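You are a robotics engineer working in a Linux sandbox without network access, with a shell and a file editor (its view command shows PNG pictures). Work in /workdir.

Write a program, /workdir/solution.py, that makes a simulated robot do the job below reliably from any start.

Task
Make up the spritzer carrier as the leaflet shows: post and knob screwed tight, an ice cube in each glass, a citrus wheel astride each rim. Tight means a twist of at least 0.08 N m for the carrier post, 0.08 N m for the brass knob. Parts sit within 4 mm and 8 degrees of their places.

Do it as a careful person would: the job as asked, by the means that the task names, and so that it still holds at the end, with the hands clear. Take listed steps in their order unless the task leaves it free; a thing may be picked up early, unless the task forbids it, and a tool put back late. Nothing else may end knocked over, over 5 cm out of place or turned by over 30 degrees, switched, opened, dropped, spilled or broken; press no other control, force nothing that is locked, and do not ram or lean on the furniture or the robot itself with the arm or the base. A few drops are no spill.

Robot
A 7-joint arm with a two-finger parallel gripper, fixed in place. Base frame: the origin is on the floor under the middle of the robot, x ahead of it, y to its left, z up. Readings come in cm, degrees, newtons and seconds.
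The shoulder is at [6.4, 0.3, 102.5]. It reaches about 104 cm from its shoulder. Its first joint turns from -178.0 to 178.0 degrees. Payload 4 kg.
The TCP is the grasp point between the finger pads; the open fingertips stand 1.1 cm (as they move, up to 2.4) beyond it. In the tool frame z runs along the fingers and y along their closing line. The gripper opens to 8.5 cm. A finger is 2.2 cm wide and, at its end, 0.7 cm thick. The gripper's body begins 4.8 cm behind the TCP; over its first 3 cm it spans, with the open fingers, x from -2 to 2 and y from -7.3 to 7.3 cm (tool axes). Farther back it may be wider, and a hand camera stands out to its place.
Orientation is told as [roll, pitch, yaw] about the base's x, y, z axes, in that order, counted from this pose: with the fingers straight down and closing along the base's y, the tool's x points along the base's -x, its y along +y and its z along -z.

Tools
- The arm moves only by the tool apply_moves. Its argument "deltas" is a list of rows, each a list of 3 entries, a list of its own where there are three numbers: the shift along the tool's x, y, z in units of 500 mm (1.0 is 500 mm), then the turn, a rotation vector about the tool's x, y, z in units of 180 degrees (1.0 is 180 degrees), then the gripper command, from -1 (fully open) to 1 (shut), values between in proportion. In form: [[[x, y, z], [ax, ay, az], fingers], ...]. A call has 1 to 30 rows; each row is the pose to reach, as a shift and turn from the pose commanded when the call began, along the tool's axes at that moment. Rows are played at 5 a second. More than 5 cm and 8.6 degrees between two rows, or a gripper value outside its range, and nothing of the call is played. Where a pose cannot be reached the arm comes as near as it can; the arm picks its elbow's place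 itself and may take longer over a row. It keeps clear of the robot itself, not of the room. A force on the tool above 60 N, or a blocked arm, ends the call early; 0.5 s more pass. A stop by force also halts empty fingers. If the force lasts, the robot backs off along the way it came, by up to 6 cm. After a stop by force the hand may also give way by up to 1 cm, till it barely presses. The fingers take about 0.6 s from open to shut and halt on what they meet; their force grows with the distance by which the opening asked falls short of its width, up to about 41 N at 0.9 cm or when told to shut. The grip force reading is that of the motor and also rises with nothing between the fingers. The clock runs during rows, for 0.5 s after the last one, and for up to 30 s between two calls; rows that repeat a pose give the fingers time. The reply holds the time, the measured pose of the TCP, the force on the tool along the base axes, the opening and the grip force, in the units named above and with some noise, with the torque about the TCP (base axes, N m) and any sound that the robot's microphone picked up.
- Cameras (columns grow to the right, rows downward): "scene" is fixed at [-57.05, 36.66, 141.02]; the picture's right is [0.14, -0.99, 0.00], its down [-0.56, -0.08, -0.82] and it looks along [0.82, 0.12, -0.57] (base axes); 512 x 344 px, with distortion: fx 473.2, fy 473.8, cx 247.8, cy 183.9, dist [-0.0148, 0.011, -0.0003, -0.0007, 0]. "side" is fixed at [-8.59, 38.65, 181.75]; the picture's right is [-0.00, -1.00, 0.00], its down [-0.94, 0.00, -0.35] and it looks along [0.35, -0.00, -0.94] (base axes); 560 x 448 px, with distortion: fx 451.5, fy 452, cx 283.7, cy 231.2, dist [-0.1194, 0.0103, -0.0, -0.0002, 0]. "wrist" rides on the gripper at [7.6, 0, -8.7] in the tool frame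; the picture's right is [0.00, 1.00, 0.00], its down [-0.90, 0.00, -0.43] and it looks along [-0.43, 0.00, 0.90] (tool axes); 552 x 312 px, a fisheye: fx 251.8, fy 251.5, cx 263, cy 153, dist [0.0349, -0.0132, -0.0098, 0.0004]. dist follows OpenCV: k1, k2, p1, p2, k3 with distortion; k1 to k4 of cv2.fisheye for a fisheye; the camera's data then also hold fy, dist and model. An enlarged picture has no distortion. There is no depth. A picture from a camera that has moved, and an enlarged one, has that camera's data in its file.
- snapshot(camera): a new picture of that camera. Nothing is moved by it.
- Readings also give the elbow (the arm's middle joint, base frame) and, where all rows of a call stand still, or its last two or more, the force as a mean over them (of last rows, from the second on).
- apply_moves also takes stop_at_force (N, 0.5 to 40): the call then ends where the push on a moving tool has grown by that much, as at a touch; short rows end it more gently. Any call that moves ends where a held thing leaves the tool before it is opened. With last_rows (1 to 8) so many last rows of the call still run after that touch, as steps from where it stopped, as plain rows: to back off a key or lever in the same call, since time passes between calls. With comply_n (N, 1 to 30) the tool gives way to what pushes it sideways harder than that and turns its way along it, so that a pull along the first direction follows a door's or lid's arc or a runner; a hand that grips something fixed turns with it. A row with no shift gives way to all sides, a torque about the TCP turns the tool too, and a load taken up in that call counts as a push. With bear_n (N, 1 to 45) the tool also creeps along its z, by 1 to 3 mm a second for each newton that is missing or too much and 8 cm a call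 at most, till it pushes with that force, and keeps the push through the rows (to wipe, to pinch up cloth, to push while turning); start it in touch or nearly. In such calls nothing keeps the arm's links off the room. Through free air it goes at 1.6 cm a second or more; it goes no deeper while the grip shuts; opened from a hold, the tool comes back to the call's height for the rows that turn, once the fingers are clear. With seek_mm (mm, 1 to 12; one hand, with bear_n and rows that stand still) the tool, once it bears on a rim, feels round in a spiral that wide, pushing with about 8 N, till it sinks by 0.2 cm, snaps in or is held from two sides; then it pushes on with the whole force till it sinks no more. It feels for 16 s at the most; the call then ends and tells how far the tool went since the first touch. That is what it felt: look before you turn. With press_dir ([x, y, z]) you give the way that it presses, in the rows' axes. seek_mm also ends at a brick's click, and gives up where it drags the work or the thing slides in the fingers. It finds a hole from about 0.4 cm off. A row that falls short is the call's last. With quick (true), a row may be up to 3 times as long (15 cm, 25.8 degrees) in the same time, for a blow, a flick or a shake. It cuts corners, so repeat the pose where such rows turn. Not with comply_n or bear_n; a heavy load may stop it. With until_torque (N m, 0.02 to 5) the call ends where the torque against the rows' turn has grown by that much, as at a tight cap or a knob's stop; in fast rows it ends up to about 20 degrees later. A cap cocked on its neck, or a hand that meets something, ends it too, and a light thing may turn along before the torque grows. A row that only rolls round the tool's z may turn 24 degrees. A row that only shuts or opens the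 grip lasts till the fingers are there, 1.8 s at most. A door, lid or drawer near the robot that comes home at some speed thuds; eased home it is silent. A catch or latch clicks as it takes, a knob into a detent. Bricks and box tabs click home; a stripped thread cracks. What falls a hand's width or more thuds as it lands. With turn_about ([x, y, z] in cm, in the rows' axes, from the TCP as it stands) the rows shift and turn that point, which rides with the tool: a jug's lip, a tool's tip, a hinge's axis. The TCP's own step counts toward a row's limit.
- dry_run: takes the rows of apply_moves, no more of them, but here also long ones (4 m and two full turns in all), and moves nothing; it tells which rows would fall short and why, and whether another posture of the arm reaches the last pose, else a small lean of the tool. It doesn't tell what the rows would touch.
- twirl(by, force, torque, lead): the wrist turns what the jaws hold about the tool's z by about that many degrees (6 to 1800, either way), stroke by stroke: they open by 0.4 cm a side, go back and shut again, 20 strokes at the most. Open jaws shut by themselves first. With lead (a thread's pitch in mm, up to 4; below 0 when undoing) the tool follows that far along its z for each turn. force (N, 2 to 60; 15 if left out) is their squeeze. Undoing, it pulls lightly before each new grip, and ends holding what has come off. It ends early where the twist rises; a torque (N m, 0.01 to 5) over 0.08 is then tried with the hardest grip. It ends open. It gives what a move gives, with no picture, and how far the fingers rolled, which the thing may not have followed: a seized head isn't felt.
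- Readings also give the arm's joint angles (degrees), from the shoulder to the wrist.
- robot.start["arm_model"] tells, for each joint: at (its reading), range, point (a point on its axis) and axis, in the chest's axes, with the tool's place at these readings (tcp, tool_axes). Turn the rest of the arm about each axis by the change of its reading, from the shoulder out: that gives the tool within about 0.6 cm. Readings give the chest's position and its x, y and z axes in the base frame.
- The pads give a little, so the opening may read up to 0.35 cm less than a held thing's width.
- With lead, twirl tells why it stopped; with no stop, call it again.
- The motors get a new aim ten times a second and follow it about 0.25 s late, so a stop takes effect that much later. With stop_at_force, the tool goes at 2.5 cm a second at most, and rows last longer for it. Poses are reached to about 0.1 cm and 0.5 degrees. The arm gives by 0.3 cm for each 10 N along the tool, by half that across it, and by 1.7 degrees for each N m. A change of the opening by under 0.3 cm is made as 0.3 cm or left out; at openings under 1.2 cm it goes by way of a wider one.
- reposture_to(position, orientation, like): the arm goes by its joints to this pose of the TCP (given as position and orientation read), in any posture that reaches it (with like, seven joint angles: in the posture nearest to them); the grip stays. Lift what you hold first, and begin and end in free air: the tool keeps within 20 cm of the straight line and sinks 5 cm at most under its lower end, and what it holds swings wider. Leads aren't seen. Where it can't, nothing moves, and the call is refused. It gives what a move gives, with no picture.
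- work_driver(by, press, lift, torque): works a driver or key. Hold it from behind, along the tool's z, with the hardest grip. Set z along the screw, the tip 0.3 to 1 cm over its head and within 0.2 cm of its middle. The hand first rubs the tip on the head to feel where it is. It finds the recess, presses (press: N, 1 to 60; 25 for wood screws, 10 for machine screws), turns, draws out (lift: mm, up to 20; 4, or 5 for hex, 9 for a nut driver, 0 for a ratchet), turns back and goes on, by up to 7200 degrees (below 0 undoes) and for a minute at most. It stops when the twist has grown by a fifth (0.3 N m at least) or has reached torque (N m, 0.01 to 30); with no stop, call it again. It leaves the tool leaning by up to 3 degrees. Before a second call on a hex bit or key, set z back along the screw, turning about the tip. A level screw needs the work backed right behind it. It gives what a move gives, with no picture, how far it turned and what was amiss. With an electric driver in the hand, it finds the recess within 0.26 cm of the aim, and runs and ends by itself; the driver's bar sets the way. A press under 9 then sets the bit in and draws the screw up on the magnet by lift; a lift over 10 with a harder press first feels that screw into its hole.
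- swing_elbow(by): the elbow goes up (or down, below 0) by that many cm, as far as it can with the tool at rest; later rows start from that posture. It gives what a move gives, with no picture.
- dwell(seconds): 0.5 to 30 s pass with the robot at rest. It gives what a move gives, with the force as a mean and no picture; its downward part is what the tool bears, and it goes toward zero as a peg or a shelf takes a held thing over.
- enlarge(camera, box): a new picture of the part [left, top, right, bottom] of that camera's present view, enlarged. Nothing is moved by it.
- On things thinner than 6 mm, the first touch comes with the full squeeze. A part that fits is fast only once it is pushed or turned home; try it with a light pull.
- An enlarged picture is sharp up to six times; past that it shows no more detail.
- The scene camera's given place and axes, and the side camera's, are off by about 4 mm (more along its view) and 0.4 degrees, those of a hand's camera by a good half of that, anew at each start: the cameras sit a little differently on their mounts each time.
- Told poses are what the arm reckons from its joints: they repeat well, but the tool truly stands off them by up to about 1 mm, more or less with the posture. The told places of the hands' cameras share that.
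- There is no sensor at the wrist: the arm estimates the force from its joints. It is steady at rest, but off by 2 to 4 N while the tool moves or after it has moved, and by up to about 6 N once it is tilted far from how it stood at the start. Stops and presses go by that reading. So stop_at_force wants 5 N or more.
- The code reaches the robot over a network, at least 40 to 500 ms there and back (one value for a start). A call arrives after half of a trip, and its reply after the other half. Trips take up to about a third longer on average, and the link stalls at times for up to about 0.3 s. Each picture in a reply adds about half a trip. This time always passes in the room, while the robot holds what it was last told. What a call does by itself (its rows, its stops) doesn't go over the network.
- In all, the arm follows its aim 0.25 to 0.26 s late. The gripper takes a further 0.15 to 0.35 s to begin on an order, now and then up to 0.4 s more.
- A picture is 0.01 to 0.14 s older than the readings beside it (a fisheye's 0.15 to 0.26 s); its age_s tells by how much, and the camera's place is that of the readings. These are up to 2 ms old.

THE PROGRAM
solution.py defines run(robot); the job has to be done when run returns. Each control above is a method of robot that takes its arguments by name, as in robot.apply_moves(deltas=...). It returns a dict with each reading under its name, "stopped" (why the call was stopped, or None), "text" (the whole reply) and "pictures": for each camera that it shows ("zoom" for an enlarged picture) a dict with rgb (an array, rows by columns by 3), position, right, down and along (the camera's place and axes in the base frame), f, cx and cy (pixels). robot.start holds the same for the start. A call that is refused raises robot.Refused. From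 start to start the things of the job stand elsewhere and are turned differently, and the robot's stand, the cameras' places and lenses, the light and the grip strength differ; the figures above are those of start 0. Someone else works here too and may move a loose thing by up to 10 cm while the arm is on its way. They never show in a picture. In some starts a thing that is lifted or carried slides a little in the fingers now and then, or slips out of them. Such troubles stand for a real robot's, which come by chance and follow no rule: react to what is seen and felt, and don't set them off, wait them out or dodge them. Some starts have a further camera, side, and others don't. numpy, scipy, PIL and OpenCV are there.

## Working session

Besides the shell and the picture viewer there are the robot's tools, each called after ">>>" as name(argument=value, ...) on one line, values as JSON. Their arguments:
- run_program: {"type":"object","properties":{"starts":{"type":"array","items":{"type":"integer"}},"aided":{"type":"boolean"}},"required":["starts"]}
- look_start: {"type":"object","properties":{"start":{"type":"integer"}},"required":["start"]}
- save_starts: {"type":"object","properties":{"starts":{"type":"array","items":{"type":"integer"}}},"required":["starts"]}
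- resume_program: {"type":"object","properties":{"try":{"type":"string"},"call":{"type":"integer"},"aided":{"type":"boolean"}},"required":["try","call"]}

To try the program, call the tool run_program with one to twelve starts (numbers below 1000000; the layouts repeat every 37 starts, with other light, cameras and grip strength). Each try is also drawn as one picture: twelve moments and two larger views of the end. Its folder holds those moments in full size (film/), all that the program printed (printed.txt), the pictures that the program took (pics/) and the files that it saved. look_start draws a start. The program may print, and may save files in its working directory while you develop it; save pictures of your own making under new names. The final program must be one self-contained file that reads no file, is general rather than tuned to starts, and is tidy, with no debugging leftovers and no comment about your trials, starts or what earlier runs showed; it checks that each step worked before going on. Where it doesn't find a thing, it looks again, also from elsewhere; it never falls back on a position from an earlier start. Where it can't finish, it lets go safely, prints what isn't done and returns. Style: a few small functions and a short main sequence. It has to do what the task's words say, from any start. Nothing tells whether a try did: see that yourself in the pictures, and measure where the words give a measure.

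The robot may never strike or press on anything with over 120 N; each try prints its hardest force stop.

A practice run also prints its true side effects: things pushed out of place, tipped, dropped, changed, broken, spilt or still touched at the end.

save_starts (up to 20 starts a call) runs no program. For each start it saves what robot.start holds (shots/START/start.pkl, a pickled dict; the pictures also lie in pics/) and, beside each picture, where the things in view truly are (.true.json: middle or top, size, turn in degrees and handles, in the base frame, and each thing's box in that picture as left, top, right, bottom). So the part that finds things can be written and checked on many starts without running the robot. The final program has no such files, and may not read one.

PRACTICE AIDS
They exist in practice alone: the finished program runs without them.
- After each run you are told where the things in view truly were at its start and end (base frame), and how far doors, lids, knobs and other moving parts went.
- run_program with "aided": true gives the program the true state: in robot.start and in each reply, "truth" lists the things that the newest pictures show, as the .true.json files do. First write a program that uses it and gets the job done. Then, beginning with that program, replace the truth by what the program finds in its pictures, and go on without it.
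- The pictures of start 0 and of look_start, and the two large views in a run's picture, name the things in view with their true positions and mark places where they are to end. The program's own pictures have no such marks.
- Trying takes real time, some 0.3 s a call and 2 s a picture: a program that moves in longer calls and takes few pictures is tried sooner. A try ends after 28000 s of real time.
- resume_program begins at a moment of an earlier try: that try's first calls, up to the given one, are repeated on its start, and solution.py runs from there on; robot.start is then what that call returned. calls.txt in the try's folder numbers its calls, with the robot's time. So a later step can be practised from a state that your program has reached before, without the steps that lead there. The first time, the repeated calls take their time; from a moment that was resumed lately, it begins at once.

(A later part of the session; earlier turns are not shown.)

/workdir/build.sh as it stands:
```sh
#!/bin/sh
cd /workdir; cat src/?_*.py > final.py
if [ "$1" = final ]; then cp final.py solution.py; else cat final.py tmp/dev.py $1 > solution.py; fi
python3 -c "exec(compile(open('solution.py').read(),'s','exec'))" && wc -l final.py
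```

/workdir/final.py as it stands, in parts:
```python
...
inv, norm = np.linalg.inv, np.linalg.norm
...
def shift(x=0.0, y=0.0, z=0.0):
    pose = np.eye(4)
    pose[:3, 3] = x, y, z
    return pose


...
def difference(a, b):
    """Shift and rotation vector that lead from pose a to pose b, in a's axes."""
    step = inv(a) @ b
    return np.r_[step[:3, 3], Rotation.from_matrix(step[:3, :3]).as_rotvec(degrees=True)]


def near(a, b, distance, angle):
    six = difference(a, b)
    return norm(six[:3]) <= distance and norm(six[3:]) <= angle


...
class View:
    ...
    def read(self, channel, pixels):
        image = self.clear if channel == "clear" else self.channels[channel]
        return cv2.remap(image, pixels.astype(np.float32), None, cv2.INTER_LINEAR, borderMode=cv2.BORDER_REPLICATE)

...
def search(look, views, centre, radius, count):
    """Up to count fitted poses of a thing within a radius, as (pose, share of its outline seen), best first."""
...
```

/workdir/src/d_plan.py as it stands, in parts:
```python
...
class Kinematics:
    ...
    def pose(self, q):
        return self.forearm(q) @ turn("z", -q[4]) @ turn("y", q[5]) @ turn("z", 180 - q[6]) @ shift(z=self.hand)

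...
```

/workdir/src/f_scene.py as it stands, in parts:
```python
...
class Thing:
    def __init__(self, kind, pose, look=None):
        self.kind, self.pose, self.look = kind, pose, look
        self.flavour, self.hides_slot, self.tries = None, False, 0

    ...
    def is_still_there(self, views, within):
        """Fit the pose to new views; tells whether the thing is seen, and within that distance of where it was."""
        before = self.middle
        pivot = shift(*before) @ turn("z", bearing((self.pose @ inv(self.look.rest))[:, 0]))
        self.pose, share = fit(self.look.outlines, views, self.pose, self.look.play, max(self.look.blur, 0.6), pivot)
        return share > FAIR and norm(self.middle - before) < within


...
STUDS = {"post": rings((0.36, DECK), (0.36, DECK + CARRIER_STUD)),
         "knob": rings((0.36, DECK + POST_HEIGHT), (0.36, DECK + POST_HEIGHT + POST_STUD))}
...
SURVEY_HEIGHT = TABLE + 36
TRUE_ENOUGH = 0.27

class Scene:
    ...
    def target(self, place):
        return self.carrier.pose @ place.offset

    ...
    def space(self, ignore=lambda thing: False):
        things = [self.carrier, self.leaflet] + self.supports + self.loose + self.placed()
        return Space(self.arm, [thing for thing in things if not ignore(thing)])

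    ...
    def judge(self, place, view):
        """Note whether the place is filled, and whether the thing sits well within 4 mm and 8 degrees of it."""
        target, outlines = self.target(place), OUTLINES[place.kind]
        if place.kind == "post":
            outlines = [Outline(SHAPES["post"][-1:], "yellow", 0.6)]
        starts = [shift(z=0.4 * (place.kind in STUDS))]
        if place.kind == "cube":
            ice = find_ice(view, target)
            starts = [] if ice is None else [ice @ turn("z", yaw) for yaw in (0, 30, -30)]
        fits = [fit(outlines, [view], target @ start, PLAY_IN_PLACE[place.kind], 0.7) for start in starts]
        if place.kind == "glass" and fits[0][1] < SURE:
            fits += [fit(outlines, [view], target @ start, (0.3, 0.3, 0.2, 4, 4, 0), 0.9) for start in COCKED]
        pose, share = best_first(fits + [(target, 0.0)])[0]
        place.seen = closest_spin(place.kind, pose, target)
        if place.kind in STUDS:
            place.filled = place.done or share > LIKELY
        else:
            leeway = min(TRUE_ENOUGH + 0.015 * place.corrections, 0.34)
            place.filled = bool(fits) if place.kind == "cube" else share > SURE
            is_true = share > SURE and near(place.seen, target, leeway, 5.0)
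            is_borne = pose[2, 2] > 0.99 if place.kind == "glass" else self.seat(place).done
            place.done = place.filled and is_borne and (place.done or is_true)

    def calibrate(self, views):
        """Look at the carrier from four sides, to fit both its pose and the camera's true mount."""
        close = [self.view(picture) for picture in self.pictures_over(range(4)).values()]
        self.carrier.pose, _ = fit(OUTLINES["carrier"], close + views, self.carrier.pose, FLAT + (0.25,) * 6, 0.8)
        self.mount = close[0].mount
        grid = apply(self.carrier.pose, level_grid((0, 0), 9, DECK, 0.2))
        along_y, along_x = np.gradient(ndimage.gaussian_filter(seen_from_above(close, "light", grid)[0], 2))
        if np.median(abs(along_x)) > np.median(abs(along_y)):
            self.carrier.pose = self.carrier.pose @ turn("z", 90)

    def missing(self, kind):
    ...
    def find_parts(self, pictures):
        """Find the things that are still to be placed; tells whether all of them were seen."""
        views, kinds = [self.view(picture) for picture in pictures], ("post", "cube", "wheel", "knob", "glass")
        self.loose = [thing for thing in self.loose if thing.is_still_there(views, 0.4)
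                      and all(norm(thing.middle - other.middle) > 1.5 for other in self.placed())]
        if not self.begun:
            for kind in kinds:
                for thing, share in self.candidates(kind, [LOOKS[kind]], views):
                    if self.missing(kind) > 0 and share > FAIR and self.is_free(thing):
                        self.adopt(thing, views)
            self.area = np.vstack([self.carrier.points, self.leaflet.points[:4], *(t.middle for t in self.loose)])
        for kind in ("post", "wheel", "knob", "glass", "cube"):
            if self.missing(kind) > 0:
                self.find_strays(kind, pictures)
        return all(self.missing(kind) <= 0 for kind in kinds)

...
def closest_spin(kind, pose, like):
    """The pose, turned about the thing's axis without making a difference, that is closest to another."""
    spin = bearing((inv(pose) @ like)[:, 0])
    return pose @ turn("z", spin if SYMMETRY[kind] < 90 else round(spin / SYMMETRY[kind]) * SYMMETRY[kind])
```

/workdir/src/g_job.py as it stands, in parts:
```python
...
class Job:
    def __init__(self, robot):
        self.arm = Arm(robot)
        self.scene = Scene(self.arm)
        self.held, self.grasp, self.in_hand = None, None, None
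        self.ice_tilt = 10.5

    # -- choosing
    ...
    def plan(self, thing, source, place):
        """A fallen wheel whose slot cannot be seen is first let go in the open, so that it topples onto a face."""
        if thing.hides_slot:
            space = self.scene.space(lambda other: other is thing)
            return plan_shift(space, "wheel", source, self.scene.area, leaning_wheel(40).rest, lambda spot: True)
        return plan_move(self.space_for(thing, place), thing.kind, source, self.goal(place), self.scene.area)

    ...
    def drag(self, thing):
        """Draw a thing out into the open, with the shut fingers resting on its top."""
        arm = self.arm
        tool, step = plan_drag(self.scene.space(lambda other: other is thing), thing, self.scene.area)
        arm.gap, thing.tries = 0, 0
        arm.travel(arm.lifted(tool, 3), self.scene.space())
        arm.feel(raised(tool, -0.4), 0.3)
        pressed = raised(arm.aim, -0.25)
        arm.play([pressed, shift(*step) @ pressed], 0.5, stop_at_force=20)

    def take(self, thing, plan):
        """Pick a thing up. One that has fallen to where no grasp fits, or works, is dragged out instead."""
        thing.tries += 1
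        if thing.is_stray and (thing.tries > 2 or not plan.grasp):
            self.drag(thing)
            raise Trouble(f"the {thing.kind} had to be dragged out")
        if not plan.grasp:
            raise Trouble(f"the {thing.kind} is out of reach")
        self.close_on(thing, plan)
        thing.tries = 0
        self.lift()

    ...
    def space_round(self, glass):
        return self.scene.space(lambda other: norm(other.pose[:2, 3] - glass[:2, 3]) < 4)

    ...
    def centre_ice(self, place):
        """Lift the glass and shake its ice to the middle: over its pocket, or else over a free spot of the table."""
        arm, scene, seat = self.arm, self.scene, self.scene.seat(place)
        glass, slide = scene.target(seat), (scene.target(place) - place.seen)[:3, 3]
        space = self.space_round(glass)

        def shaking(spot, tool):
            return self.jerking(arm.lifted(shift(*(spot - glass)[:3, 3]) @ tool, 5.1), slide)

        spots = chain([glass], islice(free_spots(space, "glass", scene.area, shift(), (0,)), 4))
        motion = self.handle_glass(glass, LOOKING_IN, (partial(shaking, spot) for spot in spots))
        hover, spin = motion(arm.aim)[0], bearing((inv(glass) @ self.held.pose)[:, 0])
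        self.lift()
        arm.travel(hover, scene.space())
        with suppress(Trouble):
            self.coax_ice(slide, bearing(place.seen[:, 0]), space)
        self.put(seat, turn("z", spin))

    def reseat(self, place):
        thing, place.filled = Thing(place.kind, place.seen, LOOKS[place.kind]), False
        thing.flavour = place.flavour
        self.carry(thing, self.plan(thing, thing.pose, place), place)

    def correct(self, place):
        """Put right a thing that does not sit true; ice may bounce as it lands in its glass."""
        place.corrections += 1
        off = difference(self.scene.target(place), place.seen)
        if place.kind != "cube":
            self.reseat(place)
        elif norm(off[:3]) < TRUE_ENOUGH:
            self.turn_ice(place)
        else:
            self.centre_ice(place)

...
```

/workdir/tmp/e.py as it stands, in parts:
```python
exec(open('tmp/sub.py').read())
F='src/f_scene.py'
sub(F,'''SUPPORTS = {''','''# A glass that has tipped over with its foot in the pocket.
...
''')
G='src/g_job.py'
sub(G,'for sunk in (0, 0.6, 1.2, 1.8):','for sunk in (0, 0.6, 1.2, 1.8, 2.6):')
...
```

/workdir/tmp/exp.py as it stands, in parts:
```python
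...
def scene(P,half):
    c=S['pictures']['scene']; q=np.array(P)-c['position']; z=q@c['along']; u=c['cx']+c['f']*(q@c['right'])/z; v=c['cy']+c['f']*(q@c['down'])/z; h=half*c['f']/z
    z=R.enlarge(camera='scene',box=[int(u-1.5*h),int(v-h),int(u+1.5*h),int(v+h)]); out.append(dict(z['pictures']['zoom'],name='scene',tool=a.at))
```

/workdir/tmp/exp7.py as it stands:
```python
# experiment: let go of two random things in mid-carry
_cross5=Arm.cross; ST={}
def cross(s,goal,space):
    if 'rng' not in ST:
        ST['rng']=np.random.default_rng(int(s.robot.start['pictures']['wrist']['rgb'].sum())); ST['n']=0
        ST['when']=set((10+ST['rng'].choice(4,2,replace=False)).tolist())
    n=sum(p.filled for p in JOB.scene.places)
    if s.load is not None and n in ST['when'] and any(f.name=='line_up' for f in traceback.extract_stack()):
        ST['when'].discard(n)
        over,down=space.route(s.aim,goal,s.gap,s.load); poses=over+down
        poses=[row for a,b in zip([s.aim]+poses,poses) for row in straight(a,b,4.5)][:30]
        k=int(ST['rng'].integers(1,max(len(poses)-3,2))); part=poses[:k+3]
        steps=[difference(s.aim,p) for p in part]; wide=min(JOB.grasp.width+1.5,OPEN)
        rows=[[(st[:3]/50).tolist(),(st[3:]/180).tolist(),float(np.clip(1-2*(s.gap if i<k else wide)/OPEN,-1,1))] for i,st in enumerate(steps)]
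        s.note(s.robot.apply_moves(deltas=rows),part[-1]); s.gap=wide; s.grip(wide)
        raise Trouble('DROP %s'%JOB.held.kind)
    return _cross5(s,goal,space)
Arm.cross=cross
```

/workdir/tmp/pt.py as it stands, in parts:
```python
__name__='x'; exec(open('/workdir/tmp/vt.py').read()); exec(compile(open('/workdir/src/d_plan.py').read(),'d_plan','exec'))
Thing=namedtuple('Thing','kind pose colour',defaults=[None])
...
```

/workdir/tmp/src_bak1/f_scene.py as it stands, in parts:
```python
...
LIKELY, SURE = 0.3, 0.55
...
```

```bash
cd /workdir; for f in runs/08[5-9]_start*/printed.txt runs/094_start*/printed.txt; do grep -H " done " $f | python3 -c "
import sys,re
for l in sys.stdin:
    c=re.findall(r'([cw]) (\d\.\d\d)/(-?\d+)',l)
    if any(float(x)>.26 or abs(int(a))>5 for k,x,a in c): print(l.split(':')[0][5:-12], l.split(':')[1][:8], ' '.join('%s%s/%s'%t for t in c))"; done
```

```text
088_start229 14 done  c0.13/-6 c0.04/-2 c0.13/2 c0.25/-0 w0.09/0 w0.07/-0 w0.05/0 w0.06/-0
089_start232 14 done  c0.05/1 c0.16/0 c0.04/5 c0.16/2 w0.06/-0 w0.07/0 w0.28/-0 w0.09/-0
089_start234 14 done  c0.14/3 c0.23/-6 c0.25/0 c0.08/-3 w0.08/-0 w0.11/-0 w0.06/0 w0.05/0
089_start238 14 done  c0.02/-1 c0.13/0 c0.14/-3 c0.30/-1 w0.10/-0 w0.07/-0 w0.04/0 w0.15/-0
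094_start13 14 done  c0.41/2 c0.12/-4 c0.07/1 c0.01/1 w0.13/0 w0.06/-0 w0.05/0 w0.09/0
094_start15 12 done  c0.15/5 c0.10/0 c0.02/-2 c0.35/-0 w0.00/-0 w0.00/-0 w0.10/-0 w0.06/-1
```

```bash
cd /workdir; cp -r src tmp/src_094; cat tmp/sub.py; cat > tmp/e1.py <<'E'
exec(open('/workdir/tmp/sub.py').read())
f,g='f_scene.py','g_job.py'
import os
if not os.path.exists(f): os.chdir('/workdir/src')
def sub(p,a,b):
    s=open('/workdir/src/'+p).read(); assert s.count(a)==1,(p,a,s.count(a)); open('/workdir/src/'+p,'w').write(s.replace(a,b))
sub(f,"self.flavour, self.hides_slot, self.tries = None, False, 0","self.flavour, self.hides_slot = None, False")
sub(f,"""        self.loose = [thing for thing in self.loose if thing.is_still_there(views, 0.4)
""","""        self.loose = [thing for thing in self.loose if not thing.is_stray and thing.is_still_there(views, 0.4)
""")
sub(g,"        self.ice_tilt = 10.5\n","        self.ice_tilt, self.tries = 10.5, 0\n")
sub(g,"arm.gap, thing.tries = 0, 0","arm.gap, self.tries = 0, 0")
sub(g,"""        thing.tries += 1
        if thing.is_stray and (thing.tries > 2 or not plan.grasp):""","""        self.tries += 1
        if thing.is_stray and (self.tries > 2 or not plan.grasp):""")
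sub(g,"        thing.tries = 0\n","        self.tries = 0\n")
sub(f,"TRUE_ENOUGH = 0.27","TRUE_ENOUGH = 0.25")
sub(f,"""        place.seen = closest_spin(place.kind, pose, target)
        if place.kind in STUDS:
            place.filled = place.done or share > LIKELY
        else:
            leeway = min(TRUE_ENOUGH + 0.015 * place.corrections, 0.34)
            place.filled = bool(fits) if place.kind == "cube" else share > SURE
            is_true = share > SURE and near(place.seen, target, leeway, 5.0)
            is_borne = pose[2, 2] > 0.99 if place.kind == "glass" else self.seat(place).done
            place.done = place.filled and is_borne and (place.done or is_true)
""","""        place.seen = closest_spin(place.kind, pose, target)
        if place.kind in STUDS:
            place.filled = place.done or share > LIKELY
        else:
            place.filled = bool(fits) if place.kind == "cube" else share > SURE
            is_borne = pose[2, 2] > 0.99 if place.kind == "glass" else self.seat(place).done
            place.done = place.filled and is_borne and (self.sits_true(place) if share > SURE else place.done)

    def offset(self, place):
        \"\"\"Shift and turn from the place to the thing seen there; ice goes with its glass, which has some play.\"\"\"
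        seat = self.seat(place)
        play = (seat.seen - self.target(seat))[:2, 3] if place.kind == "cube" else (0, 0)
        return difference(shift(*play) @ self.target(place), place.seen)

    def sits_true(self, place):
        \"\"\"A thing is set well within 4 mm and 8 degrees of its place, and then left alone while it stays inside.\"\"\"
        off = self.offset(place)
        distance, angle = (0.4, 8) if place.done else (min(TRUE_ENOUGH + 0.015 * place.corrections, 0.33), 5)
        return norm(off[:3]) < distance and norm(off[3:]) < angle
""")
sub(f,'''"""Note whether the place is filled, and whether the thing sits well within 4 mm and 8 degrees of it."""''','''"""Note whether the place is filled, and whether it is done."""''')
sub(g,"""        off = difference(self.scene.target(place), place.seen)
        if place.kind != "cube":
            self.reseat(place)
        elif norm(off[:3]) < TRUE_ENOUGH:""","""        if place.kind != "cube":
            self.reseat(place)
        elif norm(self.scene.offset(place)[:3]) < TRUE_ENOUGH:""")
sub(g,"glass, slide = scene.target(seat), (scene.target(place) - place.seen)[:3, 3]","glass, slide = scene.target(seat), -scene.target(place)[:3, :3] @ scene.offset(place)[:3]")
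sub(g,"return self.scene.space(lambda other: norm(other.pose[:2, 3] - glass[:2, 3]) < 4)","return self.scene.space(lambda other: norm(other.pose[:2, 3] - glass[:2, 3]) < 1)")
E
python3 tmp/e1.py; grep -n "def inspect" -A9 src/f_scene.py
```

```text
def sub(f,a,b):
    f='/workdir/'+f; s=open(f).read(); assert s.count(a)==1,(f,a,s.count(a)); open(f,'w').write(s.replace(a,b))
def between(f,a,b,new):
    f='/workdir/'+f; s=open(f).read(); i=s.index(a); j=s.index(b,i) if b else len(s); open(f,'w').write(s[:i]+new+s[j:])
189:    def inspect(self, places):
190-        """See from above which of these places hold their things, as far as the job has come."""
191-        places = [place for place in places if place.kind in self.begun]
192-        pictures = self.pictures_over({place.pocket for place in places})
193-        if pictures:
194-            self.track_carrier(pictures.values())
195-        for place in places:
196-            self.judge(place, self.view(pictures[place.pocket]))
197-
198-    def judge(self, place, view):
```

```bash
cd /workdir; cat > tmp/cg2.py <<'E'
import re,glob,numpy as np
n=0
for f in sorted(glob.glob('runs/08[0-9]_start*/log.txt')+glob.glob('runs/09[0-9]_start*/log.txt')):
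    g=np.zeros(6)
    for i,l in enumerate(open(f)):
        m=re.search(r'judge (glass|cube|lime wheel|lemon wheel) (\w+) (\w+) q(\S*) .*off \[([^\]]+)\]',l)
        if not m: continue
        o=np.array([float(x) for x in m[5].split()])
        if m[1]=='glass': g=o.copy(); g[2:]=0
        if m[1]=='cube': o=o-g
        if m[3]=='True':
            n+=1
            if np.linalg.norm(o[:3])>.36 or np.linalg.norm(o[3:])>7: print(f,i,m[1],m[4],o.round(2))
print(n)
E
python3 tmp/cg2.py
```

```text
runs/084_start195/log.txt 225 cube 0.42,0.18,0.42 [  0.65   0.84   0.     0.     0.   -16.71]
runs/084_start195/log.txt 583 cube 0.22,0.20,0.44 [ -0.21  -1.02   0.     0.     0.   -25.18]
runs/084_start195/log.txt 613 cube 0.89,0.84,0.89 [-0.76  0.05  0.    0.    0.   -3.21]
runs/084_start195/log.txt 696 cube 0.24,0.24,0.31 [ -0.68   0.75   0.     0.     0.   -25.29]
runs/084_start195/log.txt 700 cube 0.89,0.84,0.89 [-0.77  0.05  0.    0.    0.   -2.71]
runs/084_start195/log.txt 731 cube 0.89,0.89,0.67 [ 0.73  0.35  0.    0.    0.   24.8 ]
runs/084_start203/log.txt 219 cube 0.20,0.36,0.33 [ 0.45  1.09  0.    0.    0.   40.35]
runs/084_start203/log.txt 255 cube 0.89,0.89,0.42 [-0.08  0.76  0.    0.    0.    6.14]
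runs/084_start203/log.txt 333 cube 0.89,0.87,0.31 [-0.08  0.78  0.    0.    0.    6.14]
runs/084_start203/log.txt 339 cube 0.23,0.20,0.52 [ -0.55   1.19   0.     0.     0.   -34.14]
runs/084_start203/log.txt 581 cube 0.89,0.87,0.40 [-0.08  0.77  0.    0.    0.    6.21]
runs/084_start203/log.txt 587 cube 0.24,0.20,0.51 [ -0.57   1.27   0.     0.     0.   -33.16]
runs/084_start203/log.txt 829 cube 0.89,0.84,0.36 [-0.08  0.77  0.    0.    0.    6.23]
runs/084_start203/log.txt 835 cube 0.24,0.24,0.51 [ -0.61   1.2    0.     0.     0.   -33.1 ]
runs/084_start203/log.txt 1077 cube 0.89,0.89,0.42 [-0.08  0.77  0.    0.    0.    6.14]
runs/084_start203/log.txt 1083 cube 0.24,0.24,0.58 [  0.64   0.06   0.     0.     0.   -35.38]
runs/084_start203/log.txt 1325 cube 0.89,0.87,0.29 [-0.08  0.77  0.    0.    0.    6.2 ]
runs/084_start203/log.txt 1331 cube 0.22,0.27,0.51 [  0.31   1.21   0.     0.     0.   -33.  ]
4072
```

```bash
cd /workdir; ./build.sh tmp/exp7.py
```

```text
1644 final.py
```

>>> run_program(starts=[10,12,14,20,21,22,23,24])

```text
start 10: the program ran to its end; ended at 2052 s after 801 calls; force stops 0; side effects: none; picture: runs/095_start10/film.png
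truly, at the start (base frame, cm): spritzer carrier middle [50.8, 37.3, 76.0], turned -46.0 degrees; spritzer glass middle [19.4, 58.1, 78.2], turned -54.0 degrees; berry ice cube middle [50.7, 14.2, 75.9], turned -64.0 degrees; lime wheel middle [66.1, 29.5, 76.9], turned 32.0 degrees; spritzer glass middle [22.7, 48.1, 78.2], turned -118.0 degrees; berry ice cube middle [53.9, 9.1, 75.9], turned -60.0 degrees; lemon wheel middle [68.8, 25.1, 76.9], turned 32.0 degrees; spritzer glass middle [34.4, 44.6, 78.2], turned 177.0 degrees; berry ice cube middle [55.8, 17.4, 75.9], turned -56.0 degrees; lime wheel middle [71.5, 20.6, 76.9], turned 32.0 degrees; spritzer glass middle [32.5, 58.2, 78.2], turned -149.0 degrees; berry ice cube middle [59.0, 12.3, 75.9], turned -52.0 degrees; lemon wheel middle [74.3, 16.2, 76.9], turned 32.0 degrees; carrier post middle [44.4, 59.7, 75.4], turned -44.0 degrees; brass knob middle [28.3, 39.0, 75.6], turned 49.0 degrees; ice dish middle [54.8, 13.3, 74.6], turned -58.0 degrees
truly, at the end (base frame, cm): spritzer carrier middle [50.8, 37.3, 76.0], turned -46.0 degrees; spritzer glass middle [50.6, 29.6, 79.4], turned -99.0 degrees; berry ice cube middle [51.0, 44.9, 77.5], turned -47.0 degrees; lime wheel middle [61.1, 37.0, 83.0], turned -1.0 degrees; spritzer glass middle [58.4, 37.2, 79.4], turned -141.0 degrees; berry ice cube middle [58.4, 37.1, 77.5], turned 44.0 degrees; lemon wheel middle [51.0, 47.7, 83.0], turned 89.0 degrees; spritzer glass middle [51.0, 44.9, 79.4], turned -139.0 degrees; berry ice cube middle [50.7, 29.8, 77.5], turned 133.0 degrees; lime wheel middle [40.5, 37.6, 83.0], turned 179.0 degrees; spritzer glass middle [43.1, 37.5, 79.4], turned -102.0 degrees; berry ice cube middle [43.1, 37.6, 77.5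], turned -43.0 degrees; lemon wheel middle [50.5, 26.9, 83.0], turned -92.0 degrees; carrier post middle [50.8, 37.3, 83.6], turned -106.0 degrees; brass knob middle [50.8, 37.3, 91.0], turned 111.0 degrees; leaflet middle [68.4, 56.4, 87.3], turned -45.0 degrees
14 done 1279 s  ['centre_ice', 'turn_ice', 'centre_ice', 'lemon wheel:line_up DROP wheel', 'lemon wheel:fill the wheel had to be laid flat', 'lime wheel:line_up DROP wheel', 'drag', 'lime wheel:fill the wheel had to be dragged out', 'drag', 'lime wheel:fill the wheel had to be dragged out', 'drag', 'lime wheel:fill the wheel had to be dragged out', 'drag', 'lime wheel:fill the wheel had to be dragged out', 'drag', 'lime wheel:fill the wheel had to be dragged out'] c 0.09/4 c 0.20/-0 c 0.08/1 c 0.03/-0 w 0.11/-0 w 0.01/-0 w 0.07/0 w 0.01/-0

start 12: the program ran to its end; ended at 1869 s after 733 calls; force stops 0; side effects: none; picture: runs/095_start12/film.png
truly, at the start (base frame, cm): spritzer carrier middle [27.3, 41.4, 76.0], turned 140.0 degrees; spritzer glass middle [46.4, 55.4, 78.2], turned -78.0 degrees; berry ice cube middle [40.9, 23.5, 75.9], turned -54.0 degrees; lime wheel middle [52.6, 43.9, 76.9], turned 33.0 degrees; spritzer glass middle [14.2, 55.5, 78.2], turned 149.0 degrees; berry ice cube middle [44.9, 19.0, 75.9], turned -50.0 degrees; lemon wheel middle [55.5, 39.5, 76.9], turned 33.0 degrees; spritzer glass middle [35.5, 65.6, 78.2], turned -127.0 degrees; berry ice cube middle [45.3, 27.5, 75.9], turned -46.0 degrees; lime wheel middle [58.3, 35.2, 76.9], turned 33.0 degrees; spritzer glass middle [36.2, 82.8, 78.2], turned 171.0 degrees; berry ice cube middle [49.3, 23.0, 75.9], turned -42.0 degrees; lemon wheel middle [61.2, 30.8, 76.9], turned 33.0 degrees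; carrier post middle [21.8, 76.8, 75.4], turned -28.0 degrees; brass knob middle [38.6, 50.8, 75.6], turned 126.0 degrees; ice dish middle [45.1, 23.2, 74.6], turned -48.0 degrees
truly, at the end (base frame, cm): spritzer carrier middle [27.2, 41.4, 76.0], turned 135.0 degrees; spritzer glass middle [34.9, 41.4, 79.4], turned 21.0 degrees; berry ice cube middle [27.3, 33.9, 77.5], turned 45.0 degrees; lime wheel middle [31.6, 38.9, 79.2], turned -77.0 degrees; spritzer glass middle [27.2, 49.1, 79.4], turned -77.0 degrees; berry ice cube middle [27.2, 49.1, 77.5], turned 46.0 degrees; lemon wheel middle [55.5, 39.5, 76.9], turned 33.0 degrees; spritzer glass middle [19.6, 41.4, 79.4], turned 173.0 degrees; berry ice cube middle [19.7, 41.5, 77.5], turned 43.0 degrees; lime wheel middle [37.6, 41.5, 83.0], turned 0.0 degrees; spritzer glass middle [27.2, 33.8, 79.4], turned -139.0 degrees; berry ice cube middle [34.9, 41.5, 77.5], turned -42.0 degrees; lemon wheel middle [27.3, 51.7, 83.0], turned -90.0 degrees; carrier post middle [27.2, 41.4, 83.6], turned -64.0 degrees; brass knob middle [27.2, 41.4, 91.0], turned -140.0 degrees
12 done 1418 s  ['glass:close_on the glass is not in the fingers', 'centre_ice', 'lemon wheel:line_up DROP wheel', 'lime wheel:line_up DROP wheel', 'drag', 'lime wheel:drag the wheel is out of reach', 'drag', 'lime wheel:drag the wheel is out of reach', 'drag', 'lime wheel:drag the wheel is out of reach', 'drag', 'lime wheel:drag the wheel is out of reach', 'drag', 'lime wheel:drag the wheel is out of reach', 'drag', 'lime wheel:drag the wheel is out of reach', 'drag', 'lime wheel:drag the wheel is out of reach'] c 0.09/-2 c 0.10/0 c 0.10/3 c 0.05/1 w 0.00/0 w 0.14/1 w 0.11/0 w 0.01/0

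start 14: the program ran to its end; ended at 1697 s after 707 calls; force stops 0; side effects: none; picture: runs/095_start14/film.png
truly, at the start (base frame, cm): spritzer carrier middle [43.0, 38.3, 76.0], turned -41.0 degrees; spritzer glass middle [18.8, 36.8, 78.2], turned -130.0 degrees; berry ice cube middle [48.9, 15.5, 75.9], turned -49.0 degrees; lime wheel middle [62.3, 32.8, 76.9], turned 31.0 degrees; spritzer glass middle [30.9, 27.4, 78.2], turned 97.0 degrees; berry ice cube middle [53.3, 11.4, 75.9], turned -45.0 degrees; lemon wheel middle [65.0, 28.3, 76.9], turned 31.0 degrees; spritzer glass middle [19.3, 74.1, 78.2], turned 152.0 degrees; berry ice cube middle [53.0, 19.9, 75.9], turned -41.0 degrees; lime wheel middle [67.7, 23.9, 76.9], turned 31.0 degrees; spritzer glass middle [6.1, 52.3, 78.2], turned 148.0 degrees; berry ice cube middle [57.4, 15.7, 75.9], turned -37.0 degrees; lemon wheel middle [70.4, 19.4, 76.9], turned 31.0 degrees; carrier post middle [29.4, 54.9, 75.4], turned -88.0 degrees; brass knob middle [10.3, 42.7, 75.6], turned -2.0 degrees; ice dish middle [53.2, 15.6, 74.6], turned -43.0 degrees
truly, at the end (base frame, cm): spritzer carrier middle [43.0, 38.3, 76.0], turned -46.0 degrees; spritzer glass middle [50.7, 38.1, 79.4], turned -86.0 degrees; berry ice cube middle [35.4, 38.3, 77.5], turned 46.0 degrees; lime wheel middle [53.4, 38.2, 83.0], turned -1.0 degrees; spritzer glass middle [35.4, 38.4, 79.4], turned -43.0 degrees; berry ice cube middle [50.7, 38.2, 77.5], turned -139.0 degrees; lemon wheel middle [42.8, 30.7, 81.3], turned -58.0 degrees; spritzer glass middle [43.0, 30.6, 79.4], turned 157.0 degrees; berry ice cube middle [43.0, 30.6, 77.5], turned 44.0 degrees; lime wheel middle [32.8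, 38.3, 83.0], turned 179.0 degrees; spritzer glass middle [43.2, 45.9, 79.4], turned 119.0 degrees; berry ice cube middle [43.2, 45.7, 77.5], turned -136.0 degrees; lemon wheel middle [43.2, 48.5, 83.0], turned 89.0 degrees; carrier post middle [43.0, 38.3, 83.6], turned 134.0 degrees; brass knob middle [43.0, 38.3, 91.0], turned 17.0 degrees
13 done 1056 s  ['centre_ice', 'turn_ice', 'lemon wheel:line_up DROP wheel', 'lemon wheel:line_up DROP wheel', 'lemon wheel:fill no lemon wheel was found', 'lemon wheel:fill no lemon wheel was found', 'lemon wheel:fill no lemon wheel was found', 'lemon wheel:fill no lemon wheel was found', 'lemon wheel:fill no lemon wheel was found', 'lemon wheel:fill no lemon wheel was found', 'lemon wheel:fill no lemon wheel was found'] c 0.04/2 c 0.04/-1 c 0.07/-3 c 0.17/-1 w 0.04/0 w 0.29/-2 w 0.07/-0 w 0.06/0

start 20: the program ran to its end; ended at 1909 s after 866 calls; force stops 0; side effects: none; picture: runs/095_start20/film.png
truly, at the start (base frame, cm): spritzer carrier middle [49.8, 42.3, 76.0], turned 45.0 degrees; spritzer glass middle [30.9, 45.5, 78.2], turned -164.0 degrees; berry ice cube middle [56.4, 15.3, 75.9], turned -86.0 degrees; lime wheel middle [68.7, 28.1, 76.9], turned 44.0 degrees; spritzer glass middle [34.2, 29.1, 78.2], turned -115.0 degrees; berry ice cube middle [57.5, 9.3, 75.9], turned -82.0 degrees; lemon wheel middle [72.3, 24.4, 76.9], turned 44.0 degrees; spritzer glass middle [35.6, 53.1, 78.2], turned 44.0 degrees; berry ice cube middle [62.3, 16.3, 75.9], turned -78.0 degrees; lime wheel middle [76.0, 20.7, 76.9], turned 44.0 degrees; spritzer glass middle [25.3, 65.1, 78.2], turned 137.0 degrees; berry ice cube middle [63.4, 10.4, 75.9], turned -74.0 degrees; lemon wheel middle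 [79.6, 16.9, 76.9], turned 44.0 degrees; carrier post middle [39.8, 62.9, 75.4], turned -80.0 degrees; brass knob middle [22.7, 39.2, 75.6], turned -92.0 degrees
truly, at the end (base frame, cm): spritzer carrier middle [49.8, 42.2, 76.0], turned 44.0 degrees; spritzer glass middle [57.4, 42.1, 79.4], turned 125.0 degrees; berry ice cube middle [50.0, 50.0, 77.5], turned -136.0 degrees; lime wheel middle [50.0, 52.6, 83.0], turned 89.0 degrees; spritzer glass middle [50.0, 49.9, 79.4], turned 19.0 degrees; berry ice cube middle [57.5, 42.2, 77.5], turned 44.0 degrees; lemon wheel middle [39.6, 42.4, 83.0], turned 179.0 degrees; spritzer glass middle [49.7, 34.7, 79.4], turned -9.0 degrees; berry ice cube middle [42.3, 42.3, 77.5], turned -138.0 degrees; lime wheel middle [49.7, 32.0, 83.0], turned -91.0 degrees; spritzer glass middle [42.2, 42.3, 79.4], turned -93.0 degrees; berry ice cube middle [49.8, 34.7, 77.5], turned -135.0 degrees; lemon wheel middle [60.2, 42.1, 83.0], turned -1.0 degrees; carrier post middle [49.8, 42.2, 83.6], turned -45.0 degrees; brass knob middle [49.8, 42.2, 91.0], turned 28.0 degrees; leaflet middle [67.8, 57.9, 87.3], turned -45.0 degrees
14 done 1213 s  ['glass:close_on the glass is not in the fingers', 'centre_ice', 'turn_ice', 'centre_ice', 'lemon wheel:line_up DROP wheel', 'lime wheel:line_up DROP wheel', 'lemon wheel:fill the wheel had to be laid flat', 'lemon wheel:close_on something is in the way of the wheel', 'lemon wheel:close_on something is in the way of the wheel', 'drag', 'lemon wheel:fill the wheel had to be dragged out'] c 0.08/-0 c 0.06/-1 c 0.07/1 c 0.06/1 w 0.08/0 w 0.11/-0 w 0.06/0 w 0.03/-0

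start 21: the program ran to its end; ended at 1109 s after 463 calls; force stops 0; side effects: sp ice broken; picture: runs/095_start21/film.png
truly, at the start (base frame, cm): spritzer carrier middle [37.4, 45.8, 76.0], turned -141.0 degrees; spritzer glass middle [9.2, 55.4, 78.2], turned -112.0 degrees; berry ice cube middle [40.5, 19.2, 75.9], turned -54.0 degrees; lime wheel middle [55.9, 35.9, 76.9], turned 24.0 degrees; spritzer glass middle [19.2, 63.4, 78.2], turned 33.0 degrees; berry ice cube middle [44.6, 14.7, 75.9], turned -50.0 degrees; lemon wheel middle [58.0, 31.1, 76.9], turned 24.0 degrees; spritzer glass middle [16.8, 38.5, 78.2], turned 53.0 degrees; berry ice cube middle [45.0, 23.2, 75.9], turned -46.0 degrees; lime wheel middle [60.1, 26.4, 76.9], turned 24.0 degrees; spritzer glass middle [27.5, 67.4, 78.2], turned -145.0 degrees; berry ice cube middle [49.0, 18.8, 75.9], turned -42.0 degrees; lemon wheel middle [62.2, 21.6, 76.9], turned 24.0 degrees; carrier post middle [4.7, 73.3, 75.4], turned -16.0 degrees; brass knob middle [22.0, 52.0, 75.6], turned 148.0 degrees; ice dish middle [44.8, 19.0, 74.6], turned -48.0 degrees
truly, at the end (base frame, cm): spritzer carrier middle [37.4, 45.8, 76.0], turned -150.0 degrees; spritzer glass middle [39.4, 53.1, 79.4], turned 9.0 degrees; berry ice cube middle [40.5, 19.2, 75.9], turned -54.0 degrees; lime wheel middle [55.9, 35.9, 76.9], turned 24.0 degrees; spritzer glass middle [30.1, 47.7, 79.4], turned 64.0 degrees; berry ice cube middle [44.9, 14.8, 75.9], turned -51.0 degrees; lemon wheel middle [58.0, 31.1, 76.9], turned 24.0 degrees; spritzer glass middle [44.8, 43.9, 79.4], turned 83.0 degrees; berry ice cube middle [44.8, 43.9, 77.5], turned -63.0 degrees; lime wheel middle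 [60.1, 26.4, 76.9], turned 24.0 degrees; spritzer glass middle [35.6, 38.4, 79.4], turned -145.0 degrees; berry ice cube middle [39.4, 53.1, 77.5], turned -151.0 degrees; lemon wheel middle [62.2, 21.6, 76.9], turned 24.0 degrees; carrier post middle [37.4, 45.8, 83.6], turned 16.0 degrees; brass knob middle [37.4, 45.8, 91.0], turned 157.0 degrees; ice dish middle [44.8, 19.0, 74.6], turned -48.0 degrees
8 done 710 s  ['post:sight the post is no longer where it was', 'cube:close_on the cube is not in the fingers', 'cube:close_on the cube is not in the fingers', 'cube:close_on the cube is not in the fingers', 'cube:close_on the cube is not in the fingers', 'cube:close_on the cube is not in the fingers', 'cube:close_on the cube is not in the fingers', 'cube:close_on the cube is not in the fingers', 'cube:close_on the cube is not in the fingers'] c 0.06/-1 c 0.00/0 c 0.00/0 c 0.06/-3

start 22: the program ran to its end; ended at 1284 s after 491 calls; force stops 0; side effects: none; picture: runs/095_start22/film.png
truly, at the start (base frame, cm): spritzer carrier middle [49.6, 40.3, 76.0], turned 123.0 degrees; spritzer glass middle [30.5, 29.7, 78.2], turned 128.0 degrees; berry ice cube middle [51.7, 13.8, 75.9], turned -60.0 degrees; lime wheel middle [63.6, 24.0, 76.9], turned 65.0 degrees; spritzer glass middle [8.9, 52.7, 78.2], turned -160.0 degrees; berry ice cube middle [55.3, 9.0, 75.9], turned -56.0 degrees; lemon wheel middle [68.3, 21.9, 76.9], turned 65.0 degrees; spritzer glass middle [34.5, 48.9, 78.2], turned -45.0 degrees; berry ice cube middle [56.6, 17.3, 75.9], turned -52.0 degrees; lime wheel middle [73.1, 19.7, 76.9], turned 65.0 degrees; spritzer glass middle [30.4, 58.1, 78.2], turned 44.0 degrees; berry ice cube middle [60.1, 12.5,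 75.9], turned -48.0 degrees; lemon wheel middle [77.8, 17.6, 76.9], turned 65.0 degrees; carrier post middle [22.9, 66.5, 75.4], turned 87.0 degrees; brass knob middle [40.9, 61.9, 75.6], turned -10.0 degrees; ice dish middle [55.9, 13.1, 74.6], turned -54.0 degrees
truly, at the end (base frame, cm): spritzer carrier middle [49.6, 40.2, 76.0], turned 118.0 degrees; spritzer glass middle [42.4, 42.6, 79.4], turned -114.0 degrees; berry ice cube middle [42.4, 42.6, 77.5], turned 28.0 degrees; lime wheel middle [59.5, 37.2, 83.0], turned -17.0 degrees; spritzer glass middle [51.9, 47.4, 79.4], turned 137.0 degrees; berry ice cube middle [56.9, 37.9, 77.5], turned 117.0 degrees; lemon wheel middle [52.7, 50.1, 83.0], turned -107.0 degrees; spritzer glass middle [57.0, 38.0, 79.4], turned -177.0 degrees; berry ice cube middle [47.4, 32.9, 77.5], turned 28.0 degrees; lime wheel middle [39.7, 43.3, 83.0], turned -17.0 degrees; spritzer glass middle [47.4, 33.0, 79.4], turned -18.0 degrees; berry ice cube middle [51.8, 47.5, 77.5], turned -63.0 degrees; lemon wheel middle [46.6, 30.4, 83.0], turned 73.0 degrees; carrier post middle [49.6, 40.2, 83.6], turned -171.0 degrees; brass knob middle [49.6, 40.2, 91.0], turned 107.0 degrees; leaflet middle [62.6, 63.9, 87.3], turned -44.0 degrees
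14 done 848 s  ['lemon wheel:line_up DROP wheel', 'lime wheel:line_up DROP wheel', 'lime wheel:set_aside the thing has slipped from the fingers'] c 0.07/1 c 0.06/0 c 0.06/-0 c 0.17/-0 w 0.01/-0 w 0.03/1 w 0.05/-0 w 0.09/0

start 23: the program ran to its end; ended at 1687 s after 729 calls; force stops 0; side effects: none; picture: runs/095_start23/film.png
truly, at the start (base frame, cm): spritzer carrier middle [46.4, 46.4, 76.0], turned 135.0 degrees; spritzer glass middle [21.8, 38.4, 78.2], turned 64.0 degrees; berry ice cube middle [48.1, 22.5, 75.9], turned -54.0 degrees; lime wheel middle [60.7, 31.4, 76.9], turned 56.0 degrees; spritzer glass middle [15.9, 44.7, 78.2], turned 52.0 degrees; berry ice cube middle [52.2, 18.0, 75.9], turned -50.0 degrees; lemon wheel middle [65.0, 28.4, 76.9], turned 56.0 degrees; spritzer glass middle [33.9, 32.3, 78.2], turned -168.0 degrees; berry ice cube middle [52.6, 26.5, 75.9], turned -46.0 degrees; lime wheel middle [69.3, 25.5, 76.9], turned 56.0 degrees; spritzer glass middle [40.6, 72.8, 78.2], turned -28.0 degrees; berry ice cube middle [56.6, 22.1, 75.9], turned -42.0 degrees; lemon wheel middle [73.6, 22.6, 76.9], turned 56.0 degrees; carrier post middle [27.8, 57.1, 75.4], turned -154.0 degrees; brass knob middle [23.2, 64.3, 75.6], turned -70.0 degrees; ice dish middle [52.4, 22.3, 74.6], turned -48.0 degrees
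truly, at the end (base frame, cm): spritzer carrier middle [46.3, 46.6, 76.0], turned 130.0 degrees; spritzer glass middle [53.9, 45.9, 79.4], turned -101.0 degrees; berry ice cube middle [38.7, 47.4, 77.5], turned -140.0 degrees; lime wheel middle [56.7, 45.7, 83.0], turned -5.0 degrees; spritzer glass middle [38.8, 47.4, 79.4], turned -178.0 degrees; berry ice cube middle [53.9, 45.9, 77.5], turned 132.0 degrees; lemon wheel middle [47.3, 56.9, 83.0], turned 85.0 degrees; spritzer glass middle [47.1, 54.2, 79.4], turned 142.0 degrees; berry ice cube middle [45.7, 39.0, 77.5], turned -144.0 degrees; lime wheel middle [36.1, 47.5, 83.0], turned 175.0 degrees; spritzer glass middle [45.6, 39.1, 79.4], turned 62.0 degrees; berry ice cube middle [47.1, 54.3, 77.5], turned -45.0 degrees; lemon wheel middle [45.3, 36.4, 83.0], turned 85.0 degrees; carrier post middle [46.3, 46.6, 83.6], turned 139.0 degrees; brass knob middle [46.3, 46.6, 91.0], turned 53.0 degrees; leaflet middle [69.2, 56.8, 87.3], turned -43.0 degrees
14 done 1135 s  ['centre_ice', 'centre_ice', 'lemon wheel:line_up DROP wheel', 'drag', 'lemon wheel:fill the wheel had to be dragged out', 'drag', 'lemon wheel:fill the wheel had to be dragged out', 'drag', 'lemon wheel:fill the wheel had to be dragged out', 'lemon wheel:line_up DROP wheel', 'lemon wheel:close_on the wheel is not in the fingers', 'lemon wheel:fill the wheel had to be laid flat'] c 0.05/1 c 0.08/-4 c 0.05/3 c 0.13/5 w 0.09/-0 w 0.12/0 w 0.07/-0 w 0.05/0

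start 24: the program ran to its end; ended at 1487 s after 618 calls; force stops 0; side effects: none; picture: runs/095_start24/film.png
truly, at the start (base frame, cm): spritzer carrier middle [41.2, 47.6, 76.0], turned 104.0 degrees; spritzer glass middle [8.7, 62.0, 78.2], turned 116.0 degrees; berry ice cube middle [46.3, 19.7, 75.9], turned -33.0 degrees; lime wheel middle [60.4, 36.1, 76.9], turned 49.0 degrees; spritzer glass middle [30.2, 31.8, 78.2], turned 140.0 degrees; berry ice cube middle [51.7, 17.0, 75.9], turned -29.0 degrees; lemon wheel middle [64.3, 32.6, 76.9], turned 49.0 degrees; spritzer glass middle [18.5, 57.9, 78.2], turned -171.0 degrees; berry ice cube middle [49.0, 25.0, 75.9], turned -25.0 degrees; lime wheel middle [68.2, 29.2, 76.9], turned 49.0 degrees; spritzer glass middle [19.8, 76.1, 78.2], turned 71.0 degrees; berry ice cube middle [54.4, 22.3, 75.9], turned -21.0 degrees; lemon wheel middle [72.1, 25.8, 76.9], turned 49.0 degrees; carrier post middle [26.3, 69.8, 75.4], turned 36.0 degrees; brass knob middle [12.0, 48.1, 75.6], turned -136.0 degrees; ice dish middle [50.3, 21.0, 74.6], turned -27.0 degrees
truly, at the end (base frame, cm): spritzer carrier middle [41.2, 47.7, 76.0], turned 104.0 degrees; spritzer glass middle [34.7, 51.6, 79.4], turned 130.0 degrees; berry ice cube middle [47.7, 43.9, 77.5], turned 15.0 degrees; lime wheel middle [50.2, 42.3, 83.0], turned -31.0 degrees; spritzer glass middle [45.2, 54.2, 79.4], turned -116.0 degrees; berry ice cube middle [45.1, 54.2, 77.5], turned -166.0 degrees; lemon wheel middle [46.5, 56.6, 83.0], turned 59.0 degrees; spritzer glass middle [47.8, 43.8, 79.4], turned -64.0 degrees; berry ice cube middle [34.7, 51.6, 77.5], turned 104.0 degrees; lime wheel middle [32.4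, 53.0, 83.0], turned -31.0 degrees; spritzer glass middle [37.4, 41.1, 79.4], turned 5.0 degrees; berry ice cube middle [37.4, 41.0, 77.5], turned -76.0 degrees; lemon wheel middle [36.0, 38.8, 83.0], turned -121.0 degrees; carrier post middle [41.2, 47.7, 83.6], turned 156.0 degrees; brass knob middle [41.2, 47.7, 91.0], turned -2.0 degrees; leaflet middle [56.2, 69.2, 87.3], turned -42.0 degrees
14 done 1019 s  ['centre_ice', 'centre_ice', 'lime wheel:line_up DROP wheel', 'lime wheel:fill the wheel had to be laid flat', 'lemon wheel:line_up DROP wheel', 'drag', 'lemon wheel:fill the wheel had to be dragged out'] c 0.02/0 c 0.17/-0 c 0.18/1 c 0.06/-0 w 0.06/-0 w 0.13/0 w 0.09/0 w 0.05/-0
```

```bash
cd /workdir; grep -nE "close_on cube" -A9 runs/095_start21/log.txt | sed 's/np.float64//g' | cut -c1-210 | head -64; grep -n "broken" -r runs/095_start21/*.txt | head
```

```text
289: close_on cube (49.00 18.75 74.50|49.0 t0.0) cost 1.0 (2.35, 0.45, 2.8, 4.2, 0, 0.0, True, 0, 0)
290-  #188 apply_m 21  t 636.5 r437 [49.03, 18.78, 96.55] F [0.9, -0.6, 1.6] gap 8.51 0.1 q16,26,-10,88,4,66,21 
291-  #189 apply_m 5  t 638.1 r438 [49.04, 18.83, 87.71] F [1.2, -1.3, 2.1] gap 8.51 0.0 q17,32,-9,95,6,52,20 
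292-  #190 pic53 [204, 67, 323, 186]
293-  -> sight 0.96 [ 48.92  18.69  75.9 ] 
294-  #191 apply_m 2  t 639.7 r440 [48.96, 18.67, 86.25] F [0.6, -1.2, 2.4] gap 4.26 0.0 q17,33,-8,97,6,49,19 
295-  #192 apply_m 15 {'stop_at_force': 6} t 643.3 r441 [48.99, 18.74, 78.74] F [-0.5, -1.8, 2.7] gap 4.26 0.0 q18,41,-7,100,8,38,18 
296-  #193 apply_m 5  t 645.5 r443 [48.99, 18.74, 78.78] F [-0.7, -1.6, 2.9] gap 2.55 9.3 q18,41,-7,100,7,38,18 
297- #194 apply_m 7  t 647.5 r444 [48.99, 18.74, 83.07] F [0.1, -1.6, -0.1] gap 2.55 9.3 q17,36,-8,99,7,44,18 
298- put 
--
319: close_on cube (44.94 23.18 74.50|44.6 t0.0) cost 0.3 (2.35, 0.45, 2.8, 4.2, 0, 0.0, True, 0, 0)
320-  #205 apply_m 8  t 672.2 r461 [44.98, 23.19, 96.61] F [0.9, -0.9, 0.9] gap 8.51 0.1 q22,24,-12,91,5,65,9 
321-  #206 apply_m 5  t 673.7 r461 [44.93, 23.24, 87.72] F [1.1, -1.5, 2.2] gap 8.51 0.1 q24,31,-9,99,6,50,8 
322-  #207 pic57 [204, 66, 323, 185]
323-  -> sight 0.96 [ 44.92  23.13  75.9 ] 
324-  #208 apply_m 2  t 675.3 r463 [44.89, 23.14, 86.3] F [1.7, -2.8, 1.6] gap 4.14 0.1 q24,32,-9,100,6,48,7 
325-  #209 apply_m 16 {'stop_at_force': 6} t 679.1 r465 [44.91, 23.16, 78.73] F [1.3, -1.6, 1.6] gap 4.14 0.1 q25,39,-7,103,8,37,6 
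326-  #210 apply_m 5  t 681.1 r466 [44.91, 23.15, 78.77] F [1.3, -1.5, 1.7] gap 2.58 12.1 q24,39,-8,104,8,36,6 
327- #211 apply_m 7  t 683.0 r468 [44.92, 23.12, 83.01] F [-0.9, -1.6, 0.5] gap 2.58 12.4 q24,35,-9,102,7,42,7 
328- put 
--
348: close_on cube (44.52 14.69 74.50|40.0 t0.0) cost 0.3 (2.35, 0.45, 2.8, 4.2, 0, 0.0, True, 0, 0)
349-  #222 apply_m 23  t 704.5 r484 [44.51, 14.69, 96.65] F [2.5, -1.3, 1.6] gap 8.47 0.0 q0,21,-28,98,11,62,98 
350-  #223 apply_m 5  t 706.1 r484 [44.56, 14.71, 87.8] F [1.6, -2.3, 2.5] gap 8.47 0.1 q2,28,-25,106,16,48,93 
351-  #224 pic61 [203, 65, 322, 184]
352-  -> sight 0.96 [ 44.53  14.62  75.9 ] 
353-  #225 apply_m 2  t 707.7 r486 [44.6, 14.61, 86.28] F [1.4, -2.5, 1.4] gap 4.22 0.1 q3,30,-24,107,17,45,92 
354-  #226 apply_m 16 {'stop_at_force': 6} t 711.5 r488 [44.51, 14.64, 78.73] F [0.6, -1.2, 2.3] gap 4.22 0.0 q7,38,-19,112,22,33,88 
355-  #227 apply_m 5  t 713.9 r489 [44.55, 14.65, 78.83] F [0.5, -0.9, 1.0] gap 2.36 0.0 q6,38,-20,111,22,33,89 ['stopped in row 5: the held thing left the tool; the commanded pose is now the measured one']
356-  #228 apply_m 5  t 715.5 r489 [44.55, 14.65, 78.83] F [0.5, -1.0, 1.1] gap 2.36 0.1 q6,38,-20,111,22,33,89 
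357-  #229 apply_m 5  t 717.5 r490 [44.55, 14.65, 78.83] F [0.5, -0.9, 1.1] gap 4.26 0.0 q6,38,-20,111,22,33,89 
--
402: close_on cube (44.37 14.52 74.50|130.7 t0.0) cost 0.3 (2.35, 0.45, 2.8, 4.2, 0, 0.0, True, 0, 0)
403-  #256 apply_m 10  t 761.0 r520 [44.32, 14.49, 96.65] F [0.7, -0.8, 1.2] gap 8.51 0.1 q0,21,-27,98,10,62,99 
404-  #257 apply_m 5  t 762.6 r521 [44.33, 14.5, 87.78] F [0.3, -0.6, 1.7] gap 8.51 0.0 q2,28,-24,107,15,47,94 
405-  #258 pic73 [204, 66, 323, 185]
406-  -> sight 0.62 [ 44.39  14.51  75.9 ] 
407-  #259 apply_m 2  t 764.2 r523 [44.39, 14.52, 86.29] F [1.7, -1.6, 0.8] gap 4.14 0.1 q4,29,-22,108,15,45,94 
408-  #260 apply_m 16 {'stop_at_force': 6} t 768.0 r524 [44.4, 14.52, 78.8] F [0.6, -0.5, 1.9] gap 4.14 0.1 q7,37,-18,112,20,33,89 
409-  #261 apply_m 5  t 770.0 r525 [44.4, 14.52, 78.78] F [0.6, -0.7, 2.0] gap 2.36 0.1 q8,37,-18,112,20,33,89 
410-  #262 apply_m 5  t 771.9 r525 [44.4, 14.51, 78.78] F [0.6, -0.7, 1.9] gap 4.14 0.0 q8,37,-18,112,20,33,89 
411-  TROUBLE in close_on the cube is not in the fingers
--
455: close_on cube (44.52 14.62 74.50|129.6 t0.0) cost 0.3 (2.35, 0.45, 2.8, 4.2, 0, 0.0, True, 0, 0)
456-  #289 apply_m 10  t 816.5 r554 [44.51, 14.58, 96.59] F [1.4, -1.5, 1.9] gap 8.51 0.0 q0,21,-26,98,10,62,98 
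457-  #290 apply_m 5  t 818.1 r554 [44.52, 14.66, 87.79] F [0.4, -2.0, 1.4] gap 8.51 0.0 q3,28,-24,106,15,48,94 
458-  #291 pic85 [203, 67, 322, 186]
459-  -> sight 0.63 [ 44.62  14.65  75.9 ] 
460-  #292 apply_m 2  t 819.7 r556 [44.65, 14.66, 86.31] F [0.3, -1.7, 1.0] gap 4.26 0.0 q4,29,-23,107,16,45,93 
461-  #293 apply_m 16 {'stop_at_force': 6} t 823.5 r557 [44.62, 14.66, 78.74] F [0.0, -1.7, 1.1] gap 4.26 0.0 q7,37,-18,112,20,33,90 
462-  #294 apply_m 5  t 825.4 r557 [44.62, 14.66, 78.74] F [0.2, -1.6, 1.2] gap 2.32 0.1 q8,37,-18,112,20,33,90 
463-  #295 apply_m 5  t 827.4 r558 [44.62, 14.66, 78.74] F [0.2, -1.6, 1.2] gap 4.26 0.1 q8,37,-18,112,20,33,90 
464-  TROUBLE in close_on the cube is not in the fingers
--
508: close_on cube (44.48 14.56 74.50|130.2 t0.0) cost 0.3 (2.35, 0.45, 2.8, 4.2, 0, 0.0, True, 0, 0)
509-  #322 apply_m 10  t 871.7 r583 [44.46, 14.54, 96.63] F [-0.2, 0.3, 0.7] gap 8.51 0.1 q1,20,-26,98,10,62,99 
510-  #323 apply_m 5  t 873.3 r583 [44.44, 14.56, 87.78] F [0.4, -2.1, 2.3] gap 8.51 0.1 q3,28,-24,107,15,48,94 
511-  #324 pic97 [204, 66, 323, 185]
512-  -> sight 0.63 [ 44.5   14.47  75.9 ] 
513-  #325 apply_m 2  t 875.0 r585 [44.52, 14.48, 86.23] F [-0.6, -1.5, 2.8] gap 4.26 0.0 q3,29,-23,108,15,45,93 
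514-  #326 apply_m 15 {'stop_at_force': 6} t 878.5 r586 [44.49, 14.5, 78.82] F [0.2, -1.1, 2.5] gap 4.26 0.0 q6,37,-19,111,20,33,89 
515-  #327 apply_m 5  t 880.5 r586 [44.47, 14.49, 78.8] F [0.3, -1.0, 1.9] gap 2.32 0.0 q7,37,-18,111,21,33,88 
516-  #328 apply_m 5  t 882.7 r587 [44.47, 14.49, 78.8] F [0.5, -1.0, 1.6] gap 4.26 0.0 q7,37,-18,111,21,33,88 
```

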